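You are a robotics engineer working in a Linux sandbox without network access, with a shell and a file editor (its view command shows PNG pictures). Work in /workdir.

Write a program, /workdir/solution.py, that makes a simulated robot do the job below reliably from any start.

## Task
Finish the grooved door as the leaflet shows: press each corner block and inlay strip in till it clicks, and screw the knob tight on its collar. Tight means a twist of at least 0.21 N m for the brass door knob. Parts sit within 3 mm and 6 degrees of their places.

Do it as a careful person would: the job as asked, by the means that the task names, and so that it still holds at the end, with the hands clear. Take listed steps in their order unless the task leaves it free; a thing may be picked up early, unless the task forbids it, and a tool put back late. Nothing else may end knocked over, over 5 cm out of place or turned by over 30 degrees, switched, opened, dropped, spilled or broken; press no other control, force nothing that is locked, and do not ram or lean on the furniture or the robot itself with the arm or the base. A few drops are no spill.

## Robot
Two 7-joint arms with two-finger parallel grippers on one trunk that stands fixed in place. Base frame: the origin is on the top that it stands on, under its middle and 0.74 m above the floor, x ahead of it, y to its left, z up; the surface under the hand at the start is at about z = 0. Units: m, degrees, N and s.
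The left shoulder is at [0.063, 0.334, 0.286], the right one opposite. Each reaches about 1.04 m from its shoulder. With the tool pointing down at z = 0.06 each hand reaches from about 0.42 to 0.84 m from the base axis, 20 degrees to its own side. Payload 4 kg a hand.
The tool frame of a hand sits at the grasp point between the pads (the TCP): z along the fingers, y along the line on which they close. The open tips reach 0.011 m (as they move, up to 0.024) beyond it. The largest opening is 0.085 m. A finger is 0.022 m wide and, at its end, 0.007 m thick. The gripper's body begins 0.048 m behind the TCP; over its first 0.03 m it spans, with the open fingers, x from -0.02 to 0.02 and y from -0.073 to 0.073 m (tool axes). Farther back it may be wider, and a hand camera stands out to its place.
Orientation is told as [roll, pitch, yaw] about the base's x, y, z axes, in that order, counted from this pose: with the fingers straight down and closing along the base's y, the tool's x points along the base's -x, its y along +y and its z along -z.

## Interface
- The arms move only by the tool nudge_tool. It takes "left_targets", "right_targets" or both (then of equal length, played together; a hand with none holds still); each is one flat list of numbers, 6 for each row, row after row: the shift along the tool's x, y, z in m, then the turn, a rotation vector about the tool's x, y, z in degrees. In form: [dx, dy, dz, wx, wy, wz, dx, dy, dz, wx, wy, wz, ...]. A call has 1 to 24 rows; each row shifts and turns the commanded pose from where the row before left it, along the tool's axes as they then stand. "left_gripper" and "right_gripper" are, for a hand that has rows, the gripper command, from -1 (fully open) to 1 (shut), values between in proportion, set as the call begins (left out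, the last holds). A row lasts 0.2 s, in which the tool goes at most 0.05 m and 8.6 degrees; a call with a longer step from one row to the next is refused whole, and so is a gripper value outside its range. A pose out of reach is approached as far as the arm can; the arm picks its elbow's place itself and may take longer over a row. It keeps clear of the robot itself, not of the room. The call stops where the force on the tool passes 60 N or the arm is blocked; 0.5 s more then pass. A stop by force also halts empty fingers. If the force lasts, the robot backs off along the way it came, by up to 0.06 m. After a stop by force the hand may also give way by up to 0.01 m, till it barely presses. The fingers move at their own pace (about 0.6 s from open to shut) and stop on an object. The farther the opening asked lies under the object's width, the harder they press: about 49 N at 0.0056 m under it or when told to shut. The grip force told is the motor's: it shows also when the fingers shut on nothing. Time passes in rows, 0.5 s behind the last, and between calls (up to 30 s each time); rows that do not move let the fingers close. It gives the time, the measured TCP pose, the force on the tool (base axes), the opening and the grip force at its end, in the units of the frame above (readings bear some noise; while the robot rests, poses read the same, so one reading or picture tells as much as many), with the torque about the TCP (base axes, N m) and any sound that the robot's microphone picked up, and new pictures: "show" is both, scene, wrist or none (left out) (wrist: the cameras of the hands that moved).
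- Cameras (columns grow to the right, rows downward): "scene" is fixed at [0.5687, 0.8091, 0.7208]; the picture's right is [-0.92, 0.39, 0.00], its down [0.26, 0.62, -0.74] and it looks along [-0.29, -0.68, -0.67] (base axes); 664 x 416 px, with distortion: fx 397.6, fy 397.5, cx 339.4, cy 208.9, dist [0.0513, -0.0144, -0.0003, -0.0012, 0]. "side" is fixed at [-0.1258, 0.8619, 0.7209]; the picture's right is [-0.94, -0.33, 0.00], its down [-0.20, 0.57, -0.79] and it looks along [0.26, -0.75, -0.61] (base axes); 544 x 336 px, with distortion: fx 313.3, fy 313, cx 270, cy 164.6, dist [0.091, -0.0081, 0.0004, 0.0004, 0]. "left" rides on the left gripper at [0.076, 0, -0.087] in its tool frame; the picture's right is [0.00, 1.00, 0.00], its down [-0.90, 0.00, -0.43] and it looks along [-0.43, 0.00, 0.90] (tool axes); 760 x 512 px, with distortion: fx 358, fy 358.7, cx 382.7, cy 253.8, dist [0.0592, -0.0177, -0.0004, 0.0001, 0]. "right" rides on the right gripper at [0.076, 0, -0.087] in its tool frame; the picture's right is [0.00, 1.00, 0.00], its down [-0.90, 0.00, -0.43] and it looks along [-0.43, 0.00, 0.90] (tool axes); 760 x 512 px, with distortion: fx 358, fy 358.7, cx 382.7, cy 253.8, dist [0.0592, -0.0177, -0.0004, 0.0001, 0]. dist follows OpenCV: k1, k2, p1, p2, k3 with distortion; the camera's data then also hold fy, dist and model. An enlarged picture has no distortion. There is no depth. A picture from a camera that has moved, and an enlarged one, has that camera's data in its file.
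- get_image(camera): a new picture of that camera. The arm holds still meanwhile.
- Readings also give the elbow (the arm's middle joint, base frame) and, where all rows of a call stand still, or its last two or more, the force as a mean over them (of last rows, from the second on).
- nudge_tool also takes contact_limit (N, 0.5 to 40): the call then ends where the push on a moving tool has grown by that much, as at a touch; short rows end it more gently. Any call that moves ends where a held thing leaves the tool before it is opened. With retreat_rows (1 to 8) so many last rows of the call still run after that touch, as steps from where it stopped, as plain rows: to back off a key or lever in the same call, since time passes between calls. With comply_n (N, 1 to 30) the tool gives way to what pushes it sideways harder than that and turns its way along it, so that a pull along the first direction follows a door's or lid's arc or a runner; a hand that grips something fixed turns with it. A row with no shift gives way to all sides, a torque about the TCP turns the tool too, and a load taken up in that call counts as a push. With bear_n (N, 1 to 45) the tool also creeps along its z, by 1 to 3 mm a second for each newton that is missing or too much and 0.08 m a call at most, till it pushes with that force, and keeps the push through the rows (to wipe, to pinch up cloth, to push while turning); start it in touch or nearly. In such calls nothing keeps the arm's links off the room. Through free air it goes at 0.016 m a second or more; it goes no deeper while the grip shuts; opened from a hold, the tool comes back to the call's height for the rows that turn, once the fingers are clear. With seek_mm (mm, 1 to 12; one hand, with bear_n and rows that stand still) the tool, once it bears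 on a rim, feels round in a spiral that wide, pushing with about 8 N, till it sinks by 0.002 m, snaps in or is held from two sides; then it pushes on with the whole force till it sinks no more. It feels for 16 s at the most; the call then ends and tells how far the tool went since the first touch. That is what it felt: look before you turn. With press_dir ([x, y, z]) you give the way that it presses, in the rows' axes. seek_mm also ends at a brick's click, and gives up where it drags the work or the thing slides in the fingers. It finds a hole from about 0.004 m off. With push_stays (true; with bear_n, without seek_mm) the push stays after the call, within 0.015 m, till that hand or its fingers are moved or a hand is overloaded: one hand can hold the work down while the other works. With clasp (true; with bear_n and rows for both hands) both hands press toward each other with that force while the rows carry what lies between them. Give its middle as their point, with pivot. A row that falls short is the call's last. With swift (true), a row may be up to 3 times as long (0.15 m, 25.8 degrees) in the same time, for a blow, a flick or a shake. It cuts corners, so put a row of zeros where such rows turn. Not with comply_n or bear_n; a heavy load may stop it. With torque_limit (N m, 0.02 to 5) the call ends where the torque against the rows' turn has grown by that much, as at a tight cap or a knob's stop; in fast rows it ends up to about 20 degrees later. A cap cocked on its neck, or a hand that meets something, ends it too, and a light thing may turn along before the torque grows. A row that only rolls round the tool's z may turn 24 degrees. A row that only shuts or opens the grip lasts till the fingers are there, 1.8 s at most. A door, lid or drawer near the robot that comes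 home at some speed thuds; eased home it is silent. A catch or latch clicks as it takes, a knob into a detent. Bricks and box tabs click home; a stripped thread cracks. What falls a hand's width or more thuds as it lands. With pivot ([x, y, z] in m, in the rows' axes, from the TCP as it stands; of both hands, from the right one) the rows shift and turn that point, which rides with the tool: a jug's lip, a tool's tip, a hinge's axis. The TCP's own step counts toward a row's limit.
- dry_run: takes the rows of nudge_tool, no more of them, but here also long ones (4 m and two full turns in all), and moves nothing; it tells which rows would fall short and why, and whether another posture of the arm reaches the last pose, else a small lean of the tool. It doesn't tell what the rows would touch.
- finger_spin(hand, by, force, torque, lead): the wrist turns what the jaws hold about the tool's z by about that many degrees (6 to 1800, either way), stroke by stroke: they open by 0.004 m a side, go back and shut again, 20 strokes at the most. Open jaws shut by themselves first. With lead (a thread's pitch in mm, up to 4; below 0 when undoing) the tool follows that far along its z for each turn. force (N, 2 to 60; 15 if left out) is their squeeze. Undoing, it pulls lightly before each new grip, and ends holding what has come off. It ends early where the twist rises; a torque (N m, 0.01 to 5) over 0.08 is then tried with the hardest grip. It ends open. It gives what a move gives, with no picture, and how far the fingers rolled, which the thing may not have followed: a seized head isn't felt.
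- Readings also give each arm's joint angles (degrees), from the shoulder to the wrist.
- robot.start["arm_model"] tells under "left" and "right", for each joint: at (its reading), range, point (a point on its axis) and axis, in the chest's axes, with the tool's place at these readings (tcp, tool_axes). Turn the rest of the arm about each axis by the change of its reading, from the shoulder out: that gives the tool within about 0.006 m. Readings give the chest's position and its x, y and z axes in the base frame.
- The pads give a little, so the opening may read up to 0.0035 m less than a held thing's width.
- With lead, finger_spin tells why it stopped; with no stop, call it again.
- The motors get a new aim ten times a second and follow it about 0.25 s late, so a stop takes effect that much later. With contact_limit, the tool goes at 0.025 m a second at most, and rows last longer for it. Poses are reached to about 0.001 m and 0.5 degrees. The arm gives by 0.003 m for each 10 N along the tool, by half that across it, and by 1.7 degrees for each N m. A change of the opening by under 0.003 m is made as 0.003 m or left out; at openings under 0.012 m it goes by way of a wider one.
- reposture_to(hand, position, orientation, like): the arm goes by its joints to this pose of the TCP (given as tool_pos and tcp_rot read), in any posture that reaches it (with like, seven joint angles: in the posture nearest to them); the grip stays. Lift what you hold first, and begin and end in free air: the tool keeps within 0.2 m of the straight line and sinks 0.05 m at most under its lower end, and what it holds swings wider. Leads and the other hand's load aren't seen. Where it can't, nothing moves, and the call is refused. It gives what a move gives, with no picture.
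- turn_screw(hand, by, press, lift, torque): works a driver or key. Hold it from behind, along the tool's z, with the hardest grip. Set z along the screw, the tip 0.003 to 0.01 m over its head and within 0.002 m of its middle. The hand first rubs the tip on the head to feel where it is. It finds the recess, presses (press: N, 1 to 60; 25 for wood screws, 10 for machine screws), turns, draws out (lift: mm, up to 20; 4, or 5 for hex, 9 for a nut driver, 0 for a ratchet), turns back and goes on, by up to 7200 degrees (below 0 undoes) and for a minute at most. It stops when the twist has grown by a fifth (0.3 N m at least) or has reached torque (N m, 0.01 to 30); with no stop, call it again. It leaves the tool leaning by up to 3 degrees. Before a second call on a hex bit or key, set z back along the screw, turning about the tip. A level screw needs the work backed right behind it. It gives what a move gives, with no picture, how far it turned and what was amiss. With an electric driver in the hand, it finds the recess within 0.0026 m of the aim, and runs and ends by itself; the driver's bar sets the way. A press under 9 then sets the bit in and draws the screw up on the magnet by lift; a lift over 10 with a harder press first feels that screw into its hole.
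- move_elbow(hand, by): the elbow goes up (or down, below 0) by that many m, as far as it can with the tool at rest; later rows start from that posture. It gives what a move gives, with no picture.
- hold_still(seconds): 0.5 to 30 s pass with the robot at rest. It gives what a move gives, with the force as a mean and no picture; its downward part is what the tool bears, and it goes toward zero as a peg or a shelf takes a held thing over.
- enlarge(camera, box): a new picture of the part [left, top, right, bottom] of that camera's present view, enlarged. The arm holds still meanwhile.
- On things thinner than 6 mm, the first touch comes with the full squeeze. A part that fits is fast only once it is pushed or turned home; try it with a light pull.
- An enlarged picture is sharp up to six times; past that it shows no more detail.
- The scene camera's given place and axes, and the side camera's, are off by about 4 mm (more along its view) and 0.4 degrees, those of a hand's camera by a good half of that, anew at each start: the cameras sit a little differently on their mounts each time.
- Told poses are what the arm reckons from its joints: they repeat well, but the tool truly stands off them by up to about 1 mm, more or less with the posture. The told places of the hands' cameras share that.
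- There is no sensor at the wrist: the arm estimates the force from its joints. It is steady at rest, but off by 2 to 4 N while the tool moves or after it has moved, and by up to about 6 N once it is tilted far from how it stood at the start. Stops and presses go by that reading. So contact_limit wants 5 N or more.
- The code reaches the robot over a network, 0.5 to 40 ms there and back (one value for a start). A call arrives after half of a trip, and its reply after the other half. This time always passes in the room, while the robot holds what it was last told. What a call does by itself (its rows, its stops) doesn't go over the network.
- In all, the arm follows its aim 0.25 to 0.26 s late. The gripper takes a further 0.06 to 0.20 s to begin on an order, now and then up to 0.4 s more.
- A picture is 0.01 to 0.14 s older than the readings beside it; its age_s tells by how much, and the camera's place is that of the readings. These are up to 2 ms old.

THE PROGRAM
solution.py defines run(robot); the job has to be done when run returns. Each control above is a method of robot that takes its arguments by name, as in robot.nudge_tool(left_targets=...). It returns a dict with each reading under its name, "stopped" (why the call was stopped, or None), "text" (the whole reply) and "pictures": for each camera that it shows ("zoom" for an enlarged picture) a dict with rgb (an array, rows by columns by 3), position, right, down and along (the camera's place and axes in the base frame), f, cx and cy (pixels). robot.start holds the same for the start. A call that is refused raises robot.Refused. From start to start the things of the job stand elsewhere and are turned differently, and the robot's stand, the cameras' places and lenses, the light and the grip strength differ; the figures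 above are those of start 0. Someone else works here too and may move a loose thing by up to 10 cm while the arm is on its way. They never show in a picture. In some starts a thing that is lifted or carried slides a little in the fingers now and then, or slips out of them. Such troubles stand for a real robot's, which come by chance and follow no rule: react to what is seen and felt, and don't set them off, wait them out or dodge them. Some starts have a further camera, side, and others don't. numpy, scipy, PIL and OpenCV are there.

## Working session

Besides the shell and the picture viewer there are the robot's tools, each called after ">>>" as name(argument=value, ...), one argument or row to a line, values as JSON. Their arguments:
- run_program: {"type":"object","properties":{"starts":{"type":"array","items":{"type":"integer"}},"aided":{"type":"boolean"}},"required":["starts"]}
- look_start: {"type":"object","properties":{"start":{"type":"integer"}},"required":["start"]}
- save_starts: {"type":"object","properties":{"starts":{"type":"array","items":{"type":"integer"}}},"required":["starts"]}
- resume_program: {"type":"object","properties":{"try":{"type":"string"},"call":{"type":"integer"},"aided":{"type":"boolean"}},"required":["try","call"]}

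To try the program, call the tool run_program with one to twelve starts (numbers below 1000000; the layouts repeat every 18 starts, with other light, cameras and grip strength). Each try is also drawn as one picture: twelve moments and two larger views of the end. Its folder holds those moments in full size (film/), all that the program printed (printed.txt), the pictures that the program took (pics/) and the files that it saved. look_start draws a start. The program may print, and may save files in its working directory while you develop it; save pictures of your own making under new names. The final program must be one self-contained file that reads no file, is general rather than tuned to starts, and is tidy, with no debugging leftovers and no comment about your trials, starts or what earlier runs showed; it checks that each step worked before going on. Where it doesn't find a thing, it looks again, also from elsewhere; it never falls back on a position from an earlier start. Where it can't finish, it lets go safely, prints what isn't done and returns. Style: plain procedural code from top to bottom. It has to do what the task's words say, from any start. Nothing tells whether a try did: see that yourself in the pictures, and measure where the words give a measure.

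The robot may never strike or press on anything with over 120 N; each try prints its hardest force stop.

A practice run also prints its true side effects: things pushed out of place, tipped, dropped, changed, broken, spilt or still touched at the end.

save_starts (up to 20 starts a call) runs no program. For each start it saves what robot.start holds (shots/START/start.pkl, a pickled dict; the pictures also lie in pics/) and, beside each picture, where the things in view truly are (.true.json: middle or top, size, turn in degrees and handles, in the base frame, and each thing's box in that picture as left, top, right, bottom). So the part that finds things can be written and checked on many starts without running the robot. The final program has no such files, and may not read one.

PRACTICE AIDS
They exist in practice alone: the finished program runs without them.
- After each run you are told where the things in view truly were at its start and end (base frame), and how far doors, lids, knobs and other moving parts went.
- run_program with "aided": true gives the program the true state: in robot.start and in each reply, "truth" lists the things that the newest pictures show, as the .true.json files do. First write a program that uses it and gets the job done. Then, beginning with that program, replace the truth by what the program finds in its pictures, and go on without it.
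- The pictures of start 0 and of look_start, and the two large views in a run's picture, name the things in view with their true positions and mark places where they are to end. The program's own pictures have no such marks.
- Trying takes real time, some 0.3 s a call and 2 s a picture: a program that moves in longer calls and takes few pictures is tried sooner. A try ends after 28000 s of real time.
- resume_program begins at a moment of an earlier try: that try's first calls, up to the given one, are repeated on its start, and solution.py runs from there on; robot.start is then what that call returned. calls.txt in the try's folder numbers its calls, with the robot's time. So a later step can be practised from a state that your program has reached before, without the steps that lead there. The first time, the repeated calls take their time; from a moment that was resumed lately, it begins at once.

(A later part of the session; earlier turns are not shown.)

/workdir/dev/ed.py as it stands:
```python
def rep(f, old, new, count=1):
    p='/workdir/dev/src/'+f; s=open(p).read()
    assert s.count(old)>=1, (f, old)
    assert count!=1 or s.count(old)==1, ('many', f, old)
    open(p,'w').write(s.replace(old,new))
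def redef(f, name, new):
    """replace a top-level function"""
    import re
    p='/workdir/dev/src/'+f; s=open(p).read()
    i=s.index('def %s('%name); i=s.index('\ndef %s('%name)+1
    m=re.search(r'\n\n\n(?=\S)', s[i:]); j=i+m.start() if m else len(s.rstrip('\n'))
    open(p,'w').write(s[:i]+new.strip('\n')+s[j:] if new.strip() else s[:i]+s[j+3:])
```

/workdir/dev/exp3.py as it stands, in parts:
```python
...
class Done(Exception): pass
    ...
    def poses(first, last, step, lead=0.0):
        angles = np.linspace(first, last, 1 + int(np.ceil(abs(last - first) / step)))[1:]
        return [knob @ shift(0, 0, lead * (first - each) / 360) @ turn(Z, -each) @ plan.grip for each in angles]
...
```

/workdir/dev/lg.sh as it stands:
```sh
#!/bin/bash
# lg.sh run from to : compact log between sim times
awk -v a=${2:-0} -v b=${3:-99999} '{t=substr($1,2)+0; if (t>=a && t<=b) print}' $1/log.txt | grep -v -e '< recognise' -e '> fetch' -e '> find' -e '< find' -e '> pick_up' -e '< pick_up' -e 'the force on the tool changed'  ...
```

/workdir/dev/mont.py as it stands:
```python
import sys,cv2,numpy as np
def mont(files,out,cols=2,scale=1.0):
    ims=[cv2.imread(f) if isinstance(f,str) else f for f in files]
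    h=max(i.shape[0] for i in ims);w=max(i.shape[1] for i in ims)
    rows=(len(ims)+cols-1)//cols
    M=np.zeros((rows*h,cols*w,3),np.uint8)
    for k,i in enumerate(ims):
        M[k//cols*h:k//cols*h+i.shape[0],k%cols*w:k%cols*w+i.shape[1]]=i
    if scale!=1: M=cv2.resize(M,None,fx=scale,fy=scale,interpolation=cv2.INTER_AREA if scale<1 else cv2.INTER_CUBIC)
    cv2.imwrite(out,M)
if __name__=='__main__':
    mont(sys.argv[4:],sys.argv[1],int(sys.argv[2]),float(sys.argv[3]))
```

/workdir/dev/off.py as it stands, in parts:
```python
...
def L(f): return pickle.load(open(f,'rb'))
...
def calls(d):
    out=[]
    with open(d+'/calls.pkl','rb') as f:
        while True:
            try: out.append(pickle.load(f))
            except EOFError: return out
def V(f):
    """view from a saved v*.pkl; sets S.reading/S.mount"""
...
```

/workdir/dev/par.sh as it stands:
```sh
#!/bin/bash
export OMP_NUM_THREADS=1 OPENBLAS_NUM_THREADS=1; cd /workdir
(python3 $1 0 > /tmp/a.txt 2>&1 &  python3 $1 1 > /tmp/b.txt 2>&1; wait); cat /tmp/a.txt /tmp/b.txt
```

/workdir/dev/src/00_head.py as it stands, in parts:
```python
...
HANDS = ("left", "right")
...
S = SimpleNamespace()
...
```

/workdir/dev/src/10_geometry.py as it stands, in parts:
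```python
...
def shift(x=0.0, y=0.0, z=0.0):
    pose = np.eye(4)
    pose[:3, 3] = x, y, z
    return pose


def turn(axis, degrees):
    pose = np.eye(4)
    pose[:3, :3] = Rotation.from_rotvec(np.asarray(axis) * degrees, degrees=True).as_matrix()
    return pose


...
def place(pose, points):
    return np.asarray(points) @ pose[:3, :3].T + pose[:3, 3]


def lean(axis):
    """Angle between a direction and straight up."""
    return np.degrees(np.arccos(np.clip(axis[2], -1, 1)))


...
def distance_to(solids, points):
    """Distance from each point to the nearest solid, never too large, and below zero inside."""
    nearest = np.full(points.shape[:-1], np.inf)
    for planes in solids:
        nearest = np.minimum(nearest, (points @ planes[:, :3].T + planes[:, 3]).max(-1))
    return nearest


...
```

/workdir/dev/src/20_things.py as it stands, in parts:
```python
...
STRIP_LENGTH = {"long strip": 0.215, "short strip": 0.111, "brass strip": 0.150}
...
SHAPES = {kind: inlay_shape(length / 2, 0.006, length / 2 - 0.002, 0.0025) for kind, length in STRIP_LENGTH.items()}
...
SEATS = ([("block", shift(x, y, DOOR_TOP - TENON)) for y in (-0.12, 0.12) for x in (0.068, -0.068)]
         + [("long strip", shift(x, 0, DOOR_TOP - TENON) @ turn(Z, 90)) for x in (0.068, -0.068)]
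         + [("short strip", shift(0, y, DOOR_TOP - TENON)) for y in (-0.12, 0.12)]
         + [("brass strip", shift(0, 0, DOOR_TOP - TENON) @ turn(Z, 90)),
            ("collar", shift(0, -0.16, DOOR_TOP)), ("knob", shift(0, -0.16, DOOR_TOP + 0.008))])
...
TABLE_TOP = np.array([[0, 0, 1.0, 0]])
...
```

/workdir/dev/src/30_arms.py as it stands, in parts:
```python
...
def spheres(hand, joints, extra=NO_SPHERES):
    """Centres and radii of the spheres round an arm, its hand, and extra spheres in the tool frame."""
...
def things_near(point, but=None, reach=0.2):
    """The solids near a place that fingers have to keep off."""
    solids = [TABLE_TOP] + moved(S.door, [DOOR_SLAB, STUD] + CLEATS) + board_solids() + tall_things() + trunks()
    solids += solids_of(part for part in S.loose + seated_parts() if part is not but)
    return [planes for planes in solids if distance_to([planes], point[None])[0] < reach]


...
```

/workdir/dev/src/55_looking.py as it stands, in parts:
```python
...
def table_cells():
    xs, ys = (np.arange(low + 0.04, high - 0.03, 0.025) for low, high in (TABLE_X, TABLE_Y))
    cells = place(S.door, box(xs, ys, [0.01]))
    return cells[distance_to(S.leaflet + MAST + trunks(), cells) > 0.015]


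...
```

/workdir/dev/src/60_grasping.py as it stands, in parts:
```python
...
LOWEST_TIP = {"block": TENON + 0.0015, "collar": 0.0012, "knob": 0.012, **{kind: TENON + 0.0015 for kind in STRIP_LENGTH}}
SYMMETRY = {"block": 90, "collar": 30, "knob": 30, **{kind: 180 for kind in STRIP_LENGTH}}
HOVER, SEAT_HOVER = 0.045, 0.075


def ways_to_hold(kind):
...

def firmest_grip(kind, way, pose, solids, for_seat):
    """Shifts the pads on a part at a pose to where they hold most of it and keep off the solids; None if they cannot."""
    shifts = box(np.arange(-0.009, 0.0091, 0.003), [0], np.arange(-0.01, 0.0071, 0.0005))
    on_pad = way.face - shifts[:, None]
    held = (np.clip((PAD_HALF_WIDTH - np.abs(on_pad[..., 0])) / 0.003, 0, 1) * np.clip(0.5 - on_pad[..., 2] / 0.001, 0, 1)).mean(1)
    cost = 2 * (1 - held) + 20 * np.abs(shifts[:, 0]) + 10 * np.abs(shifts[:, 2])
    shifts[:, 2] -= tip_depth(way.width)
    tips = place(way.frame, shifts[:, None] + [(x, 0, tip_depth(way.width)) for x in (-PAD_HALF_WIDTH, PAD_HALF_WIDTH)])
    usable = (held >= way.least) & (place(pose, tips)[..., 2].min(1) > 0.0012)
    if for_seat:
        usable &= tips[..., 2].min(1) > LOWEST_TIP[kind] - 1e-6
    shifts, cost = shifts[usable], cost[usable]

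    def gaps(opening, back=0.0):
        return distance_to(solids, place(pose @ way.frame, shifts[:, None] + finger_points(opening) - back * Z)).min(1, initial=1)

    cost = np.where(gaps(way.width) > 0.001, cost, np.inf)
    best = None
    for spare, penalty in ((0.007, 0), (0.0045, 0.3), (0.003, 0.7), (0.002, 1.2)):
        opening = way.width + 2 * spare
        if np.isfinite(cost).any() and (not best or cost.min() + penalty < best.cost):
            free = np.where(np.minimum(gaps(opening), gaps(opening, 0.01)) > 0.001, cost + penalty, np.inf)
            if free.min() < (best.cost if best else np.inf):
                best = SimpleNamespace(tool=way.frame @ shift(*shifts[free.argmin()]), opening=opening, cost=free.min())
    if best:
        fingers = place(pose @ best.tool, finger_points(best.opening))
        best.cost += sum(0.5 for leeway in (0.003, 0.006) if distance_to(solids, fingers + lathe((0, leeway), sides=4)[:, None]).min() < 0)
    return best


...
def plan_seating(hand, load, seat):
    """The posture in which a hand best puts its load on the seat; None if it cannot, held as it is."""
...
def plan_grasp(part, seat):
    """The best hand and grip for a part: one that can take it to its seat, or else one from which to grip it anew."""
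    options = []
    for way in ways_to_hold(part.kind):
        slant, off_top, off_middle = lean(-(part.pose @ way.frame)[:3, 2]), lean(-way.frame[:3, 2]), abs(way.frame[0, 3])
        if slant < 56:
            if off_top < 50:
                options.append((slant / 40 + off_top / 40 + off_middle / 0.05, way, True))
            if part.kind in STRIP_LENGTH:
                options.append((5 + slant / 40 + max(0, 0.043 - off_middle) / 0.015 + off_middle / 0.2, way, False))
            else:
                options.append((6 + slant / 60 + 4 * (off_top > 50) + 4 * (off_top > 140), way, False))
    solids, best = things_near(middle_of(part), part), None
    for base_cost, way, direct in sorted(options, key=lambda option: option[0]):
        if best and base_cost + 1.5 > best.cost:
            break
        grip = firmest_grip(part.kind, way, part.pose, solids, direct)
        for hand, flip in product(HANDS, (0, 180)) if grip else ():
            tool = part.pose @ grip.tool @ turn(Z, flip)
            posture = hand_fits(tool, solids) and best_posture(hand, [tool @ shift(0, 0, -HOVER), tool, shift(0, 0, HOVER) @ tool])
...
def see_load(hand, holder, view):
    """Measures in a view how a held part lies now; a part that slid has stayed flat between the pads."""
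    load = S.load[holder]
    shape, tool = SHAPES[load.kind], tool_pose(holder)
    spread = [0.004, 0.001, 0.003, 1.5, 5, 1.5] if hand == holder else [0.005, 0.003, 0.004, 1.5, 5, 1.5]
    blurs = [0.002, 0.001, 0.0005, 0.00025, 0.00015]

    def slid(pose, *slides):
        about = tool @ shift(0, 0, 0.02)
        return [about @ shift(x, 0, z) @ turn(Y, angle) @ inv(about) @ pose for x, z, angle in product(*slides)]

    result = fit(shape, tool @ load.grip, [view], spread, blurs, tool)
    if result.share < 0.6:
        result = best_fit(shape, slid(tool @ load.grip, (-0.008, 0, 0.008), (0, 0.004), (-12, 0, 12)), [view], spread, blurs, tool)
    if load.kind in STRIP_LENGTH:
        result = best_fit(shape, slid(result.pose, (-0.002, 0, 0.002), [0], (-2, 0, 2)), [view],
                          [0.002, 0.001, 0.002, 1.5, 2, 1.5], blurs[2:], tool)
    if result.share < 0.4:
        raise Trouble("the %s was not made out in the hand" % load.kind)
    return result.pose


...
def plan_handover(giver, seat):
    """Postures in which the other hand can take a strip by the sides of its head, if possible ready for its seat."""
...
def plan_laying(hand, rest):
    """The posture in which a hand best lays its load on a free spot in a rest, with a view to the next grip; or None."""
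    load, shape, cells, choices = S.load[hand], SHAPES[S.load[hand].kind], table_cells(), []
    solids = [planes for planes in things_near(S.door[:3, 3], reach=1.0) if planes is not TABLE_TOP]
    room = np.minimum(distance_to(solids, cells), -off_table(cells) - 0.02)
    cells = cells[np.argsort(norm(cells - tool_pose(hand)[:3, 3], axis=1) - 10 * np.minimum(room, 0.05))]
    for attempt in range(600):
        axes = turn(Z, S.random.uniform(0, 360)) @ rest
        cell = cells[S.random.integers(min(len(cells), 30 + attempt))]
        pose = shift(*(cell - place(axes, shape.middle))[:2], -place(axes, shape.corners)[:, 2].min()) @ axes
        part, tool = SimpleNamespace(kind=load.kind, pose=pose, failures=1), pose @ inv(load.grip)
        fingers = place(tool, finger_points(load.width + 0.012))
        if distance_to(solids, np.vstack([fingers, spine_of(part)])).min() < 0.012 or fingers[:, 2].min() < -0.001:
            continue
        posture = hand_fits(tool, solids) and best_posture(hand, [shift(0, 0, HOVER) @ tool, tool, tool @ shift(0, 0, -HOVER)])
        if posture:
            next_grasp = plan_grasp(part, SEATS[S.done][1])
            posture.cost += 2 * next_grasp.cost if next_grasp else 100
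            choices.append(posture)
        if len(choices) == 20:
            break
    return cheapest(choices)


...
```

```bash
cd /workdir && python3 - <<'E'
exec(open('dev/ed.py').read())
F='60_grasping.py'
rep(F,'''HOVER, SEAT_HOVER = 0.045, 0.075
''','''HOVER, SEAT_HOVER = 0.045, 0.075
MOST_SLANT = 62
''')
rep(F,'''def firmest_grip(kind, way, pose, solids, for_seat):
    """Shifts the pads on a part at a pose to where they hold most of it and keep off the solids; None if they cannot."""
''','''def rests_for(kind, tool):
    """The ways in which a part can be laid down by a tool with that pose in the part's frame, the most upright first."""
    if kind in STRIP_LENGTH:
        rests = [turn(X, roll) for roll in (90, -90, 180, 0)]
    else:
        rests = [np.eye(4)] + [turn(X, 90) @ turn(Z, yaw) for yaw in np.arange(0, 360, SYMMETRY[kind])] + [turn(X, 180)]
    rests = [shift(0, 0, -place(rest, SHAPES[kind].corners)[:, 2].min()) @ rest for rest in rests]
    return [rest for rest in rests if lean(-(rest @ tool)[:3, 2]) < MOST_SLANT]


def firmest_grip(kind, way, pose, solids, for_seat):
    """Shifts the pads on a part at a pose to where they hold most of it and keep off the solids; None if they cannot.

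    The finger tips leave room for seating the part, or else for laying it down more upright.
    """
''')
rep(F,'''        usable &= tips[..., 2].min(1) > LOWEST_TIP[kind] - 1e-6
''','''        usable &= tips[..., 2].min(1) > LOWEST_TIP[kind] - 1e-6
    elif kind not in STRIP_LENGTH:
        usable &= place(rests_for(kind, way.frame)[0], tips)[..., 2].min(1) > 0.003
''')
rep(F,"        if slant < 56:\n","        if slant < MOST_SLANT:\n")
rep(F,"options.append((6 + slant / 60 + 4 * (off_top > 50) + 4 * (off_top > 140), way, False))",
      "options.append((6 + slant / 60 + off_top / 200 + lean(rests_for(part.kind, way.frame)[0][:3, 2]) / 22, way, False))")
rep(F,'''        pose = shift(*(cell - place(axes, shape.middle))[:2], -place(axes, shape.corners)[:, 2].min()) @ axes
''','''        pose = shift(*(cell - place(axes, shape.middle))[:2]) @ axes
''')
rep(F,'''    if load.kind in STRIP_LENGTH:
        rests = [turn(X, roll) for roll in (90, -90, 180, 0)]
    else:
        rests = [np.eye(4)] + [turn(X, 90) @ turn(Z, yaw) for yaw in range(0, 360, SYMMETRY[load.kind])] + [turn(X, 180)]
    plan = next(filter(None, (plan_laying(hand, rest) for rest in rests if lean(-(rest @ inv(load.grip))[:3, 2]) < 56)), None)
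''','''    plan = next(filter(None, (plan_laying(hand, rest) for rest in rests_for(load.kind, inv(load.grip)))), None)
''')
E
cat > dev/tchain.py <<'E'
exec(open('/workdir/dev/off.py').read())
half=int(sys.argv[1])
def chain(kind,pose,seat):
    line=''
    for step in range(5):
        part=SimpleNamespace(kind=kind,pose=pose,failures=1)
        S.load=dict.fromkeys(HANDS)
        p=plan_grasp(part,seat)
        if not p: return line+' NOGRASP'
        load=p.load; S.load[p.hand]=load
        line+=' [%.0f %s sl%.0f off%.0f c%.1f]'%(lean(pose[:3,2]),p.hand[0],lean(-p.poses[1][:3,2]),lean(-load.grip[2,:3]),p.cost)
        if plan_seating(p.hand,load,seat): return line+' ok'
        if kind in STRIP_LENGTH and plan_handover(p.hand,seat): return line+' handover'
        q=next(filter(None, (plan_laying(p.hand, rest) for rest in rests_for(kind, inv(load.grip)))), None)
        if not q: return line+' NOLAY'
        pose=q.poses[1]@load.grip
    return line+' LOOP'
for f in [['017_start58/v070','017_start61/v030'],['017_start52/v040','017_start63/v040']][half]:
    v=V('runs/%s.pkl'%f); rng=np.random.default_rng(1); cells=table_cells()
    cells=cells[(norm((cells-S.door[:3,3])[:,:2],axis=1)<0.42)]
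    for kind,rolls,done in (('block',(180,90,180,90),3),('knob',(180,90,180,90),10),('collar',(0,),9)):
        S.done=done; seat=SEATS[done][1]
        for roll in rolls:
            solids=[p for p in things_near(S.door[:3,3],reach=1) if p is not TABLE_TOP]
            c=cells[distance_to(solids,cells)>0.03]; c=c[rng.integers(len(c))]
            axes=turn(Z,rng.uniform(0,360))@turn(X,roll); pose=shift(*c[:2],-place(axes,SHAPES[kind].corners)[:,2].min())@axes
            t=time.time(); print(f[4:11],kind,c[:2].round(2),chain(kind,pose,seat),'%.0fs'%(time.time()-t),flush=True)
E
dev/par.sh dev/tchain.py
```

```text
Traceback (most recent call last):
  File "/workdir/dev/tchain.py", line 27, in <module>
    t=time.time(); print(f[4:11],kind,c[:2].round(2),chain(kind,pose,seat),'%.0fs'%(time.time()-t),flush=True)
                                                     ~~~~~^^^^^^^^^^^^^^^^
  File "/workdir/dev/tchain.py", line 14, in chain
    q=next(filter(None, (plan_laying(p.hand, rest) for rest in rests_for(kind, inv(load.grip)))), None)
  File "/workdir/dev/tchain.py", line 14, in <genexpr>
    q=next(filter(None, (plan_laying(p.hand, rest) for rest in rests_for(kind, inv(load.grip)))), None)
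                         ~~~~~~~~~~~^^^^^^^^^^^^^^
  File "/workdir/dev/src/60_grasping.py", line 280, in plan_laying
    next_grasp = plan_grasp(part, SEATS[S.done][1])
  File "/workdir/dev/src/60_grasping.py", line 124, in plan_grasp
    seating = plan_seating(hand, posture.load, seat)
  File "/workdir/dev/src/60_grasping.py", line 92, in plan_seating
    lens = lens_at(hand, posture.poses[0])
  File "/workdir/dev/src/55_looking.py", line 6, in lens_at
    return SimpleNamespace(**{**vars(S.lens[hand]), "camera": camera, "eye": camera[:3, 3]})
                                     ^^^^^^
AttributeError: 'types.SimpleNamespace' object has no attribute 'lens'
Traceback (most recent call last):
  File "/workdir/dev/tchain.py", line 27, in <module>
    t=time.time(); print(f[4:11],kind,c[:2].round(2),chain(kind,pose,seat),'%.0fs'%(time.time()-t),flush=True)
                                                     ~~~~~^^^^^^^^^^^^^^^^
  File "/workdir/dev/tchain.py", line 14, in chain
    q=next(filter(None, (plan_laying(p.hand, rest) for rest in rests_for(kind, inv(load.grip)))), None)
  File "/workdir/dev/tchain.py", line 14, in <genexpr>
    q=next(filter(None, (plan_laying(p.hand, rest) for rest in rests_for(kind, inv(load.grip)))), None)
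                         ~~~~~~~~~~~^^^^^^^^^^^^^^
  File "/workdir/dev/src/60_grasping.py", line 280, in plan_laying
    next_grasp = plan_grasp(part, SEATS[S.done][1])
  File "/workdir/dev/src/60_grasping.py", line 124, in plan_grasp
    seating = plan_seating(hand, posture.load, seat)
  File "/workdir/dev/src/60_grasping.py", line 92, in plan_seating
    lens = lens_at(hand, posture.poses[0])
  File "/workdir/dev/src/55_looking.py", line 6, in lens_at
    return SimpleNamespace(**{**vars(S.lens[hand]), "camera": camera, "eye": camera[:3, 3]})
                                     ^^^^^^
AttributeError: 'types.SimpleNamespace' object has no attribute 'lens'
```

```bash
cd /workdir && cat >> dev/off.py <<'E'
_st=L('/workdir/shots/0/start.pkl')
S.lens={h:SimpleNamespace(rgb=np.zeros((512,760,3)),focal=np.array([358.,358.]),centre=np.array([380.,256.]),distortion=np.array([0.05,-0.017,0,0,0])) for h in HANDS}
E
dev/par.sh dev/tchain.py
```

```text
start58 block [ 0.14 -0.11]  [180 r sl30 off150 c13.3] [90 l sl60 off30 c6.8] ok 6s
start58 block [0.14 0.19]  [90 l sl30 off60 c8.3] [0 r sl0 off0 c2.2] ok 4s
start58 block [ 0.51 -0.16]  [180 r sl30 off150 c13.7] [90 l sl30 off60 c9.0] [90 l sl60 off30 c5.9] ok 9s
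start58 block [0.61 0.34]  [90 l sl15 off75 c13.5] [90 r sl60 off30 c6.3] ok 3s
start58 knob [ 0.09 -0.11]  [180 l sl30 off150 c12.5] [90 l sl45 off45 c3.4] ok 16s
start58 knob [0.51 0.37]  [90 l sl45 off45 c4.1] ok 0s
start58 knob [ 0.01 -0.09]  [180 l sl30 off150 c12.8] [90 r sl45 off45 c3.9] ok 19s
start58 knob [-0.01  0.11]  [90 r sl30 off60 c8.8] [0 r sl0 off0 c0.9] ok 10s
start58 collar [ 0.51 -0.21]  [0 r sl0 off0 c1.7] ok 1s
start61 block [-0.01 -0.09]  [180 l sl30 off150 c14.1] [90 l sl60 off30 c6.5] ok 2s
start61 block [ 0.01 -0.14]  [90 l sl30 off60 c9.5] [90 l sl60 off30 c6.6] ok 2s
start61 block [0.41 0.02]  [180 r sl30 off150 c13.7] [90 r sl60 off30 c6.4] ok 5s
start61 block [0.49 0.04]  [90 l sl30 off60 c9.2] [0 l sl0 off0 c2.1] ok 4s
start61 knob [-0.06 -0.19]  [180 r sl30 off150 c13.2] [90 r sl45 off45 c3.4] ok 10s
start61 knob [0.41 0.04]  [90 r sl45 off45 c3.8] ok 0s
start61 knob [-0.11 -0.06]  [180 l sl30 off150 c13.2] [90 r sl45 off45 c3.7] ok 5s
start61 knob [-0.11 -0.36]  [90 r sl45 off45 c5.3] ok 0s
start61 collar [ 0.42 -0.51]  [0 r sl30 off30 c3.0] ok 1s
start52 block [0.09 0.24]  [180 r sl30 off150 c13.8] [90 r sl60 off30 c6.2] ok 6s
start52 block [ 0.11 -0.14]  [90 l sl30 off60 c9.1] [0 l sl15 off15 c3.2] ok 4s
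start52 block [0.41 0.49]  [180 l sl30 off150 c13.6] [90 l sl60 off30 c6.6] ok 2s
start52 block [0.54 0.36]  [90 l sl30 off60 c9.1] [0 l sl15 off15 c3.2] ok 4s
start52 knob [ 0.04 -0.16]  [180 r sl30 off150 c13.4] [90 l sl33 off60 c9.6] [0 l sl0 off0 c1.2] ok 29s
start52 knob [ 0.44 -0.29]  [90 r sl45 off45 c3.5] ok 0s
start52 knob [-0.04 -0.09]  [180 l sl30 off150 c13.0] [90 l sl45 off45 c4.1] ok 5s
start52 knob [-0.06  0.11]  [90 r sl30 off60 c7.9] [0 r sl0 off0 c0.7] ok 11s
start52 collar [0.39 0.49]  [0 l sl0 off0 c1.5] ok 1s
start63 block [ 0.16 -0.13]  [180 r sl30 off150 c13.0] [90 l sl60 off30 c6.2] ok 8s
start63 block [0.17 0.19]  [90 l sl30 off60 c9.1] [0 l sl15 off15 c2.7] ok 4s
start63 block [0.52 0.39]  [180 l sl30 off150 c13.7] [90 l sl60 off30 c6.6] ok 1s
start63 block [0.59 0.44]  [90 l sl30 off60 c9.3] [0 l sl15 off15 c2.7] ok 4s
start63 knob [ 0.11 -0.11]  [180 r sl30 off150 c12.1] [180 r sl30 off150 c12.0] [90 r sl45 off45 c3.4] ok 17s
start63 knob [0.52 0.41]  [90 l sl45 off45 c5.2] ok 0s
start63 knob [0.02 0.19]  [180 r sl30 off150 c12.7] [180 r sl30 off150 c12.0] [90 r sl45 off45 c3.4] ok 18s
start63 knob [-0.01  0.19]  [90 r sl15 off105 c12.1] [90 r sl45 off45 c3.3] ok 15s
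start63 collar [ 0.51 -0.21]  [0 r sl0 off0 c1.1] ok 0s
```

```bash
cd /workdir && sed -i 's/^MOST_SLANT = 62/MOST_SLANT = 56/' dev/src/60_grasping.py && W=230 dev/lg.sh runs/017_start56 | grep -v -e see_door -e "< aim" -e feel_tow -e see_load | grep -B7 -A32 -m1 "no clear way" | sed -e 's/load=.*//' | cut -c1-200
```

```text
[814 #524] < examine -> True {short strip P([ 193.5 -427.2 6. ]|[-90.4 0.1 114.2]) } v124 (cpu 6.4)
[814 #524] < plan_grasp -> None
[814 #524] > drag
[826 #528] nudge {'bear_n': 6} P([ 186.9 -426.2 37.3]|[ 179.8 -40.1 -112.9]) F[-3.9, 2.2, 5.6] w0.0 T [-0.06, -0.05, 0.25]
[830 #529] nudge {'bear_n': 6} P([ 192.1 -388.6 37.3]|[-179.8 -40.6 -113. ]) F[-3.2, -3.2, 5.0] w0.0 T [-0.08, -0.13, 0.2]
[848 #536] < examine -> True {short strip P([ 199.2 -390.8 6.2]|[-90.4 0. 114.3]) } v125 (cpu 2.7)
[848 #536] < plan_grasp -> {hand=left joints=[ 72. 74. -45. 29. 44. 85. -26.] cost=9.7640 gap=0.0086 
[855 #538] X plan_route TROUBLE no clear way for the left arm
[855 #538] > back_off
[863 #539] > fit_part short strip P([ 0. 120. 12.]|[0. 0. 0.])
[868 #541] < examine -> True {short strip P([ 199.1 -391. 6.1]|[-90.4 0. 114.3]) } v126 
[868 #541] < plan_grasp -> {hand=left joints=[ 72. 74. -45. 28. 43. 85. -26.] cost=11.1079 gap=0.0089 
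[879 #543] < take_posture left [ 31.0942 25.33 12.1682 119.6557 8.6395 60.2701 10.0585] -> None 
[881 #544] < take_posture left [ 44.974 45.2379 -15.8899 86.7616 19.4479 77.0773 -4.2723] -> None 
[884 #545] < take_posture left [ 58.8538 65.1458 -43.9481 53.8675 30.2562 93.8845 -18.6032] -> None 
[885 #546] < take_posture left [ 62.4159 64.9457 -44.6655 47.1731 37.6255 100.2273 -21.8499] -> None 
[885 #546] X command TROUBLE reposture_to was refused: it found no way there; nothing moved
[886 #547] ! nudge_tool: ['left hand out of reach, approached as far as the arm can: row 3 (row 3: the arm would meet the other arm; short by 0.024 m and 3.0 degrees)']
[886 #547] < take_posture left [ 72.0949 74.3712 -45. 28.4328 43.4462 85.135 -26.1641] -> None 
[886 #548] ! nudge_tool: ['left hand out of reach, approached as far as the arm can: row 1 (row 1: the arm would meet the other arm; short by 0.03 m and 4.0 degrees)']
[887 #549] ! nudge_tool: ['left hand out of reach, approached as far as the arm can: row 1 (row 1: the arm would meet the other arm; short by 0.023 m and 3.0 degrees)']
[888 #550] ! nudge_tool: ['left hand out of reach, approached as far as the arm can: row 1 (row 1: the arm would meet the other arm; short by 0.03 m and 4.0 degrees)']
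[889 #551] ! nudge_tool: ['left hand out of reach, approached as far as the arm can: row 1 (row 1: the arm would meet the other arm; short by 0.023 m and 3.0 degrees)']
[889 #551] X move_exactly TROUBLE the left hand did not get to its place
[889 #551] > back_off
[890 #552] > fit_part short strip P([ 0. 120. 12.]|[0. 0. 0.])
[908 #556] < examine -> True {short strip P([ 199. -390.8 6.2]|[-90.4 -0. 114.2]) } v127 (cpu 6.1)
[908 #556] < plan_grasp -> {hand=left joints=[ 74. 77. -45. 21. 44. 88. -23.] cost=11.4656 gap=0.0089 
[913 #557] X plan_route TROUBLE no clear way for the left arm
[913 #557] > back_off
[921 #558] > fit_part short strip P([ 0. 120. 12.]|[0. 0. 0.])
[926 #560] < examine -> True {short strip P([ 199. -391.1 6.1]|[-90.4 -0. 114.2]) } v128 
[926 #560] < plan_grasp -> {hand=left joints=[ 72. 74. -45. 28. 43. 85. -26.] cost=11.3606 gap=0.0088 
[944 #563] ! nudge_tool: ['left hand out of reach, approached as far as the arm can: row 10 (row 10: the arm would meet the other arm; short by 0.013 m and 1.0 degrees)']
[946 #564] ! nudge_tool: ['left hand out of reach, approached as far as the arm can: row 1 (row 1: the arm would meet the other arm; short by 0.023 m and 2.0 degrees)']
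[947 #565] ! nudge_tool: ['left hand out of reach, approached as far as the arm can: row 1 (row 1: the arm would meet the other arm; short by 0.021 m and 2.0 degrees)']
[947 #566] ! nudge_tool: ['left hand out of reach, approached as far as the arm can: row 1 (row 1: the arm would meet the other arm; short by 0.022 m and 2.0 degrees)']
[948 #567] ! nudge_tool: ['left hand out of reach, approached as far as the arm can: row 1 (row 1: the arm would meet the other arm; short by 0.022 m and 2.0 degrees)']
[948 #567] X move_exactly TROUBLE the left hand did not get to its place
[948 #567] > back_off
```

```bash
cd /workdir && for s in 63 53 52; do echo == $s; W=230 dev/lg.sh runs/017_start$s | grep -v -e see_door -e "< aim" -e feel_tow -e see_load -e "> back_off" -e "> fit_part"| grep -B5 -A5 -m1 "no clear way" | sed -e 's/load=.*//' | cut -c1-180; done; echo == 64;  W=230 dev/lg.sh runs/017_start64 | grep -B4 -A3 "no camera" | cut -c1-160
```

```text
== 63
[490 #300] < close_on -> None P([371.8 156.9 43.8]|[179.8 45. 76.2]) F[0.2, 1.7, 0.0] w0.024 
[492 #303] > set_down
[492 #303] < plan_laying -> {hand=left joints=[ 20. 46. -30. 137. -6. 40. 149.] cost=20.7473 gap=0.0409} (cpu 6.8)
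[515 #312] < examine -> True {block P([ 48.5 188.6 12.1]|[ 90.3 0. -102.5]) } v67 (cpu 2.8)
[515 #312] < plan_grasp -> {hand=right joints=[ 133. 72. 45. 61. -3. 81. -117.] cost=9.7137 gap=0.0293 
[528 #315] X plan_route TROUBLE no clear way for the right arm
[539 #319] < examine -> True {block P([ 312. -231.7 16.1]|[-179.8 0.1 51.8]) } v68 (cpu 1.9)
[539 #319] < plan_grasp -> {hand=right joints=[ 54. 57. 30. 92. -8. 79. -150.] cost=13.3290 gap=0.0405 
[552 #328] < close_on -> None P([ 320.7 -220.3 26.7]|[ 179.8 -44.6 -127.9]) F[4.1, -1.3, -1.1] w0.024 
[554 #331] > set_down
[554 #331] < plan_laying -> {hand=right joints=[ -1. 48. 0. 105. -13. 72. -8.] cost=19.7941 gap=0.0095} (cpu 6.8)
== 53
[801 #540] < examine -> True {block P([90.3 70.8 16.1]|[179.9 0.1 2.6]) } v100 (cpu 2.0)
[801 #540] < plan_grasp -> {hand=left joints=[ 19. 51. -30. 118. -12. 48. 143.] cost=13.8594 gap=0.0236 
[824 #553] < close_on -> None P([106.1 71.6 25.1]|[ 179.9 -45.6 -177.4]) F[-0.8, -0.9, 2.3] w0.0241 
[826 #556] > set_down
[826 #556] < plan_laying -> {hand=left joints=[130. 70. 45. 60. -4. 84. 61.] cost=18.8640 gap=0.0122} (cpu 6.9)
[826 #556] X plan_route TROUBLE no clear way for the left arm
[837 #558] > set_down
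[837 #558] < plan_laying -> {hand=left joints=[ 94. 64. -45. 86. 68. 96. 18.] cost=18.3351 gap=0.0106} (cpu 6.4)
[846 #559] < take_posture left [ 7.1417 60.3992 -72.2786 119.033 31.7737 66.7615 83.032 ] -> None 
[848 #560] < take_posture left [ 29.8656 47.5104 -56.4924 89.3982 33.2247 65.4153 75.2974] -> None 
[850 #561] ! reposture_to: ['heard: thud', 'stopped (left hand): the held thing left the tool
== 52
[1926 #1359] < examine -> False {short strip P([419.3 -3.7 0. ]|[ 0. 0. 12.]) } v239 
[1928 #1361] < examine -> False {short strip P([ 321.4 -127.7 0. ]|[0. 0. 0.]) } v240 
[1928 #1361] > survey
[1938 #1366] < take_posture right [ 63.6597 -10.2368 7.45 113.7966 6.8673 76.0091 -88.9327] -> None 
[1941 #1367] < take_posture right [ 7.8194 -5.7736 0. 110.5932 5.1346 74.5182 -83.0653] -> None 
[2010 #1402] X plan_route TROUBLE no clear way for the right arm
[2049 #1410] < take_posture right [ 10.1004 -30.7441 -10.4087 124.3187 -41.4944 85. 117.8281] -> None 
[2051 #1411] < take_posture right [-28.4993 -42.5882 -2.6175 105.7374 -57.9888 113. 132.8562] -> None 
[2053 #1412] < take_posture right [-71.8721 -36.08 25.8211 110.8498 -43.2518 107.9085 149.9281] -> None 
[2056 #1413] < take_posture right [-115.2449 -29.5718 54.2598 115.9623 -28.5147 102.817 167. ] -> None 
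[2058 #1414] < take_posture right [-132.2753 -11.1534 51.9801 117.7279 -2.7022 90.9526 167. ] -> None 
== 64
[143 #94] < see_load -> P([535.4 -67.1 73.9]|[-180. -0.3 82.9]) grip change [ 0.02 -0.75 0.19 0.01 0.76 1.02] share 0.77 n 97 v29 
[143 #94] > set_down
[143 #94] < plan_laying -> {hand=right joints=[28. 54. 0. 87. 32. 77. 29.] cost=23.8167 gap=0.0109} (cpu 2.8)
[152 #97] < feel_towards -> 0.0006 P([ 469.9 -291.2 28.8]|[-178.7 45.9 75.3]) F[3.3, -1.0, -0.8] w0.0239 
[154 #99] X look_at TROUBLE no camera can get a view of the place
[154 #99] > back_off
[157 #101] > fit_part block P([ 68. -120. 12.]|[0. 0. 0.])
[161 #104] < examine -> True {block P([ 516.4 -263.9 -0. ]|[ 0. -0. 15.4]) } v30 (cpu 1.9)
--
[502 #361] X move_through TROUBLE chaos
[502 #361] > back_off
[504 #363] > fit_part block P([ 68. 120. 12.]|[0. 0. 0.])
[504 #363] > search_near [ 0.4771 -0.2995 0.0734]
[509 #368] X look_at TROUBLE no camera can get a view of the place
[509 #368] > back_off
[512 #369] > fit_part block P([ 68. 120. 12.]|[0. 0. 0.])
[513 #371] < examine -> True {block P([ 483. -287.5 12.1]|[ 90.1 -0.1 178.6]) } v75 (cpu 2.9)
```

```bash
cd /workdir && cat > dev/t6.py <<'E'
exec(open('/workdir/dev/off.py').read())
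V('runs/017_start56/v124.pkl')
rows=[]
for d in sorted(glob.glob('runs/01[67]_start*')):
    v=V(sorted(glob.glob(d+'/v*.pkl'))[10])
    for i,(n,k,r) in enumerate(calls(d)):
        if 'left_joint angles' not in r or n not in('nudge_tool','reposture_to'): continue
        a,ra=spheres('left',np.array(r['left_joint angles'])); b,rb=spheres('right',np.array(r['right_joint angles']))
        g=cdist(a[0],b[0])-ra[:,None]-rb; ia,ib=np.unravel_index(g.argmin(),g.shape)
        bad='would meet' in r['text']
        if g.min()<0.04 or bad: rows.append((d[5:],i,round(g.min(),3),int(ia),int(ib),bad,r['text'].split('would meet')[1][:16] if bad else ''))
from collections import defaultdict
G=defaultdict(list)
for r in rows: G[(r[5],r[6],min(r[3:5]),max(r[3:5]))].append(r[2])
for k in sorted(G): print(k,len(G[k]),min(G[k]),max(G[k]))
E
python3 dev/t6.py; W=170 dev/lg.sh runs/017_start52 1650 1930 | grep -e examine -e TROUB -e CHAOS -e search -e survey -e plan_grasp | cut -c1-130 | head -20
```

```text
(False, '', 1, 28) 2 0.037 0.037
(False, '', 1, 29) 23 0.011 0.038
(False, '', 1, 31) 77 0.013 0.04
(False, '', 2, 25) 3 0.035 0.037
(False, '', 2, 26) 70 0.019 0.039
(False, '', 2, 28) 1 0.036 0.036
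(False, '', 2, 29) 30 0.014 0.04
(False, '', 2, 31) 46 0.019 0.04
(False, '', 3, 21) 28 0.029 0.039
(False, '', 3, 22) 12 0.029 0.038
(False, '', 3, 26) 66 0.016 0.039
(False, '', 3, 27) 9 0.009 0.011
(False, '', 3, 29) 5 0.025 0.035
(False, '', 3, 31) 12 0.008 0.035
(False, '', 4, 19) 45 0.029 0.04
(False, '', 4, 20) 13 0.028 0.039
(False, '', 4, 21) 11 0.029 0.04
(False, '', 4, 25) 26 0.026 0.035
(False, '', 4, 26) 5 0.034 0.039
(False, '', 4, 27) 3 0.011 0.012
(False, '', 4, 29) 1 0.034 0.034
(False, '', 4, 31) 2 0.011 0.012
(False, '', 5, 19) 12 0.032 0.039
(False, '', 5, 27) 2 0.029 0.03
(False, '', 5, 28) 5 0.029 0.03
(False, '', 6, 18) 3 -0.007 -0.006
(False, '', 6, 19) 2 0.035 0.036
(False, '', 7, 18) 6 -0.01 -0.005
(False, '', 7, 19) 11 0.011 0.026
(False, '', 7, 27) 1 0.038 0.038
(False, '', 8, 19) 8 0.022 0.038
(False, '', 19, 26) 1 0.039 0.039
(False, '', 19, 29) 10 0.028 0.035
(False, '', 20, 26) 24 0.019 0.038
(False, '', 20, 29) 1 0.034 0.034
(False, '', 21, 26) 11 0.027 0.038
(False, '', 21, 29) 9 0.033 0.036
(False, '', 22, 26) 3 0.032 0.034
(False, '', 22, 29) 1 0.037 0.037
(False, '', 23, 29) 3 0.032 0.033
(False, '', 25, 29) 12 0.026 0.038
(False, '', 26, 27) 6 0.028 0.036
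(False, '', 27, 28) 1 0.023 0.023
(False, '', 27, 29) 1 0.024 0.024
(False, '', 28, 29) 6 0.005 0.035
(False, '', 29, 29) 40 0.025 0.038
(False, '', 29, 31) 68 0.027 0.04
(False, '', 31, 31) 68 0.029 0.039
(True, ' the other arm; ', 3, 31) 16 0.007 0.017
(True, ' the other arm; ', 5, 19) 1 0.028 0.028
(True, ' the other arm; ', 7, 18) 3 -0.011 0.011
(True, ' the other arm; ', 7, 19) 5 0.019 0.021
(True, " the robot's bod", 4, 21) 1 0.096 0.096
(True, " the robot's bod", 6, 19) 4 0.19 0.191
[1661 #1253] < examine -> True {short strip P([268.5 -91.2 6.3]|[91.7 0.2 51.1]) } v218 
[1661 #1253] < plan_grasp -> None
[1677 #1260] < examine -> True {short strip P([269. -91.4 6.2]|[91.5 0.1 51.1]) } v219 
[1677 #1260] < plan_grasp -> None
[1690 #1267] < examine -> True {short strip P([267.7 -90.1 8.7]|[104.4 -2.2 50.6]) } v220 
[1690 #1267] < plan_grasp -> None
[1713 #1274] < examine -> True {short strip P([269. -91.5 6.2]|[91.5 0.1 51.2]) } v221 
[1713 #1274] < plan_grasp -> None
[1730 #1281] < examine -> True {short strip P([268.6 -91.2 9. ]|[103.8 -3. 51.3]) } v222 
[1730 #1281] < plan_grasp -> None
[1752 #1288] < examine -> True {short strip P([269.7 -92.1 6.2]|[91.6 0.3 52.1]) } v223 
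[1752 #1288] < plan_grasp -> None
[1768 #1295] < examine -> True {short strip P([268.2 -91.5 8.8]|[104.2 -3. 51.5]) } v224 
[1768 #1295] < plan_grasp -> None
[1792 #1302] < examine -> False {short strip P([268.2 -91.5 8.8]|[104.2 -3. 51.5]) } v225 
[1792 #1302] > search_near [ 0.2743 -0.0962 0.0068]
[1799 #1308] < examine -> True {short strip P([270. -92.4 6.2]|[91.5 0.3 52.5]) } v228 
[1799 #1308] < plan_grasp -> None
[1822 #1315] < examine -> True {short strip P([268.8 -92.1 8.8]|[104.2 -3.5 51.7]) } v229 
[1822 #1315] < plan_grasp -> None
```

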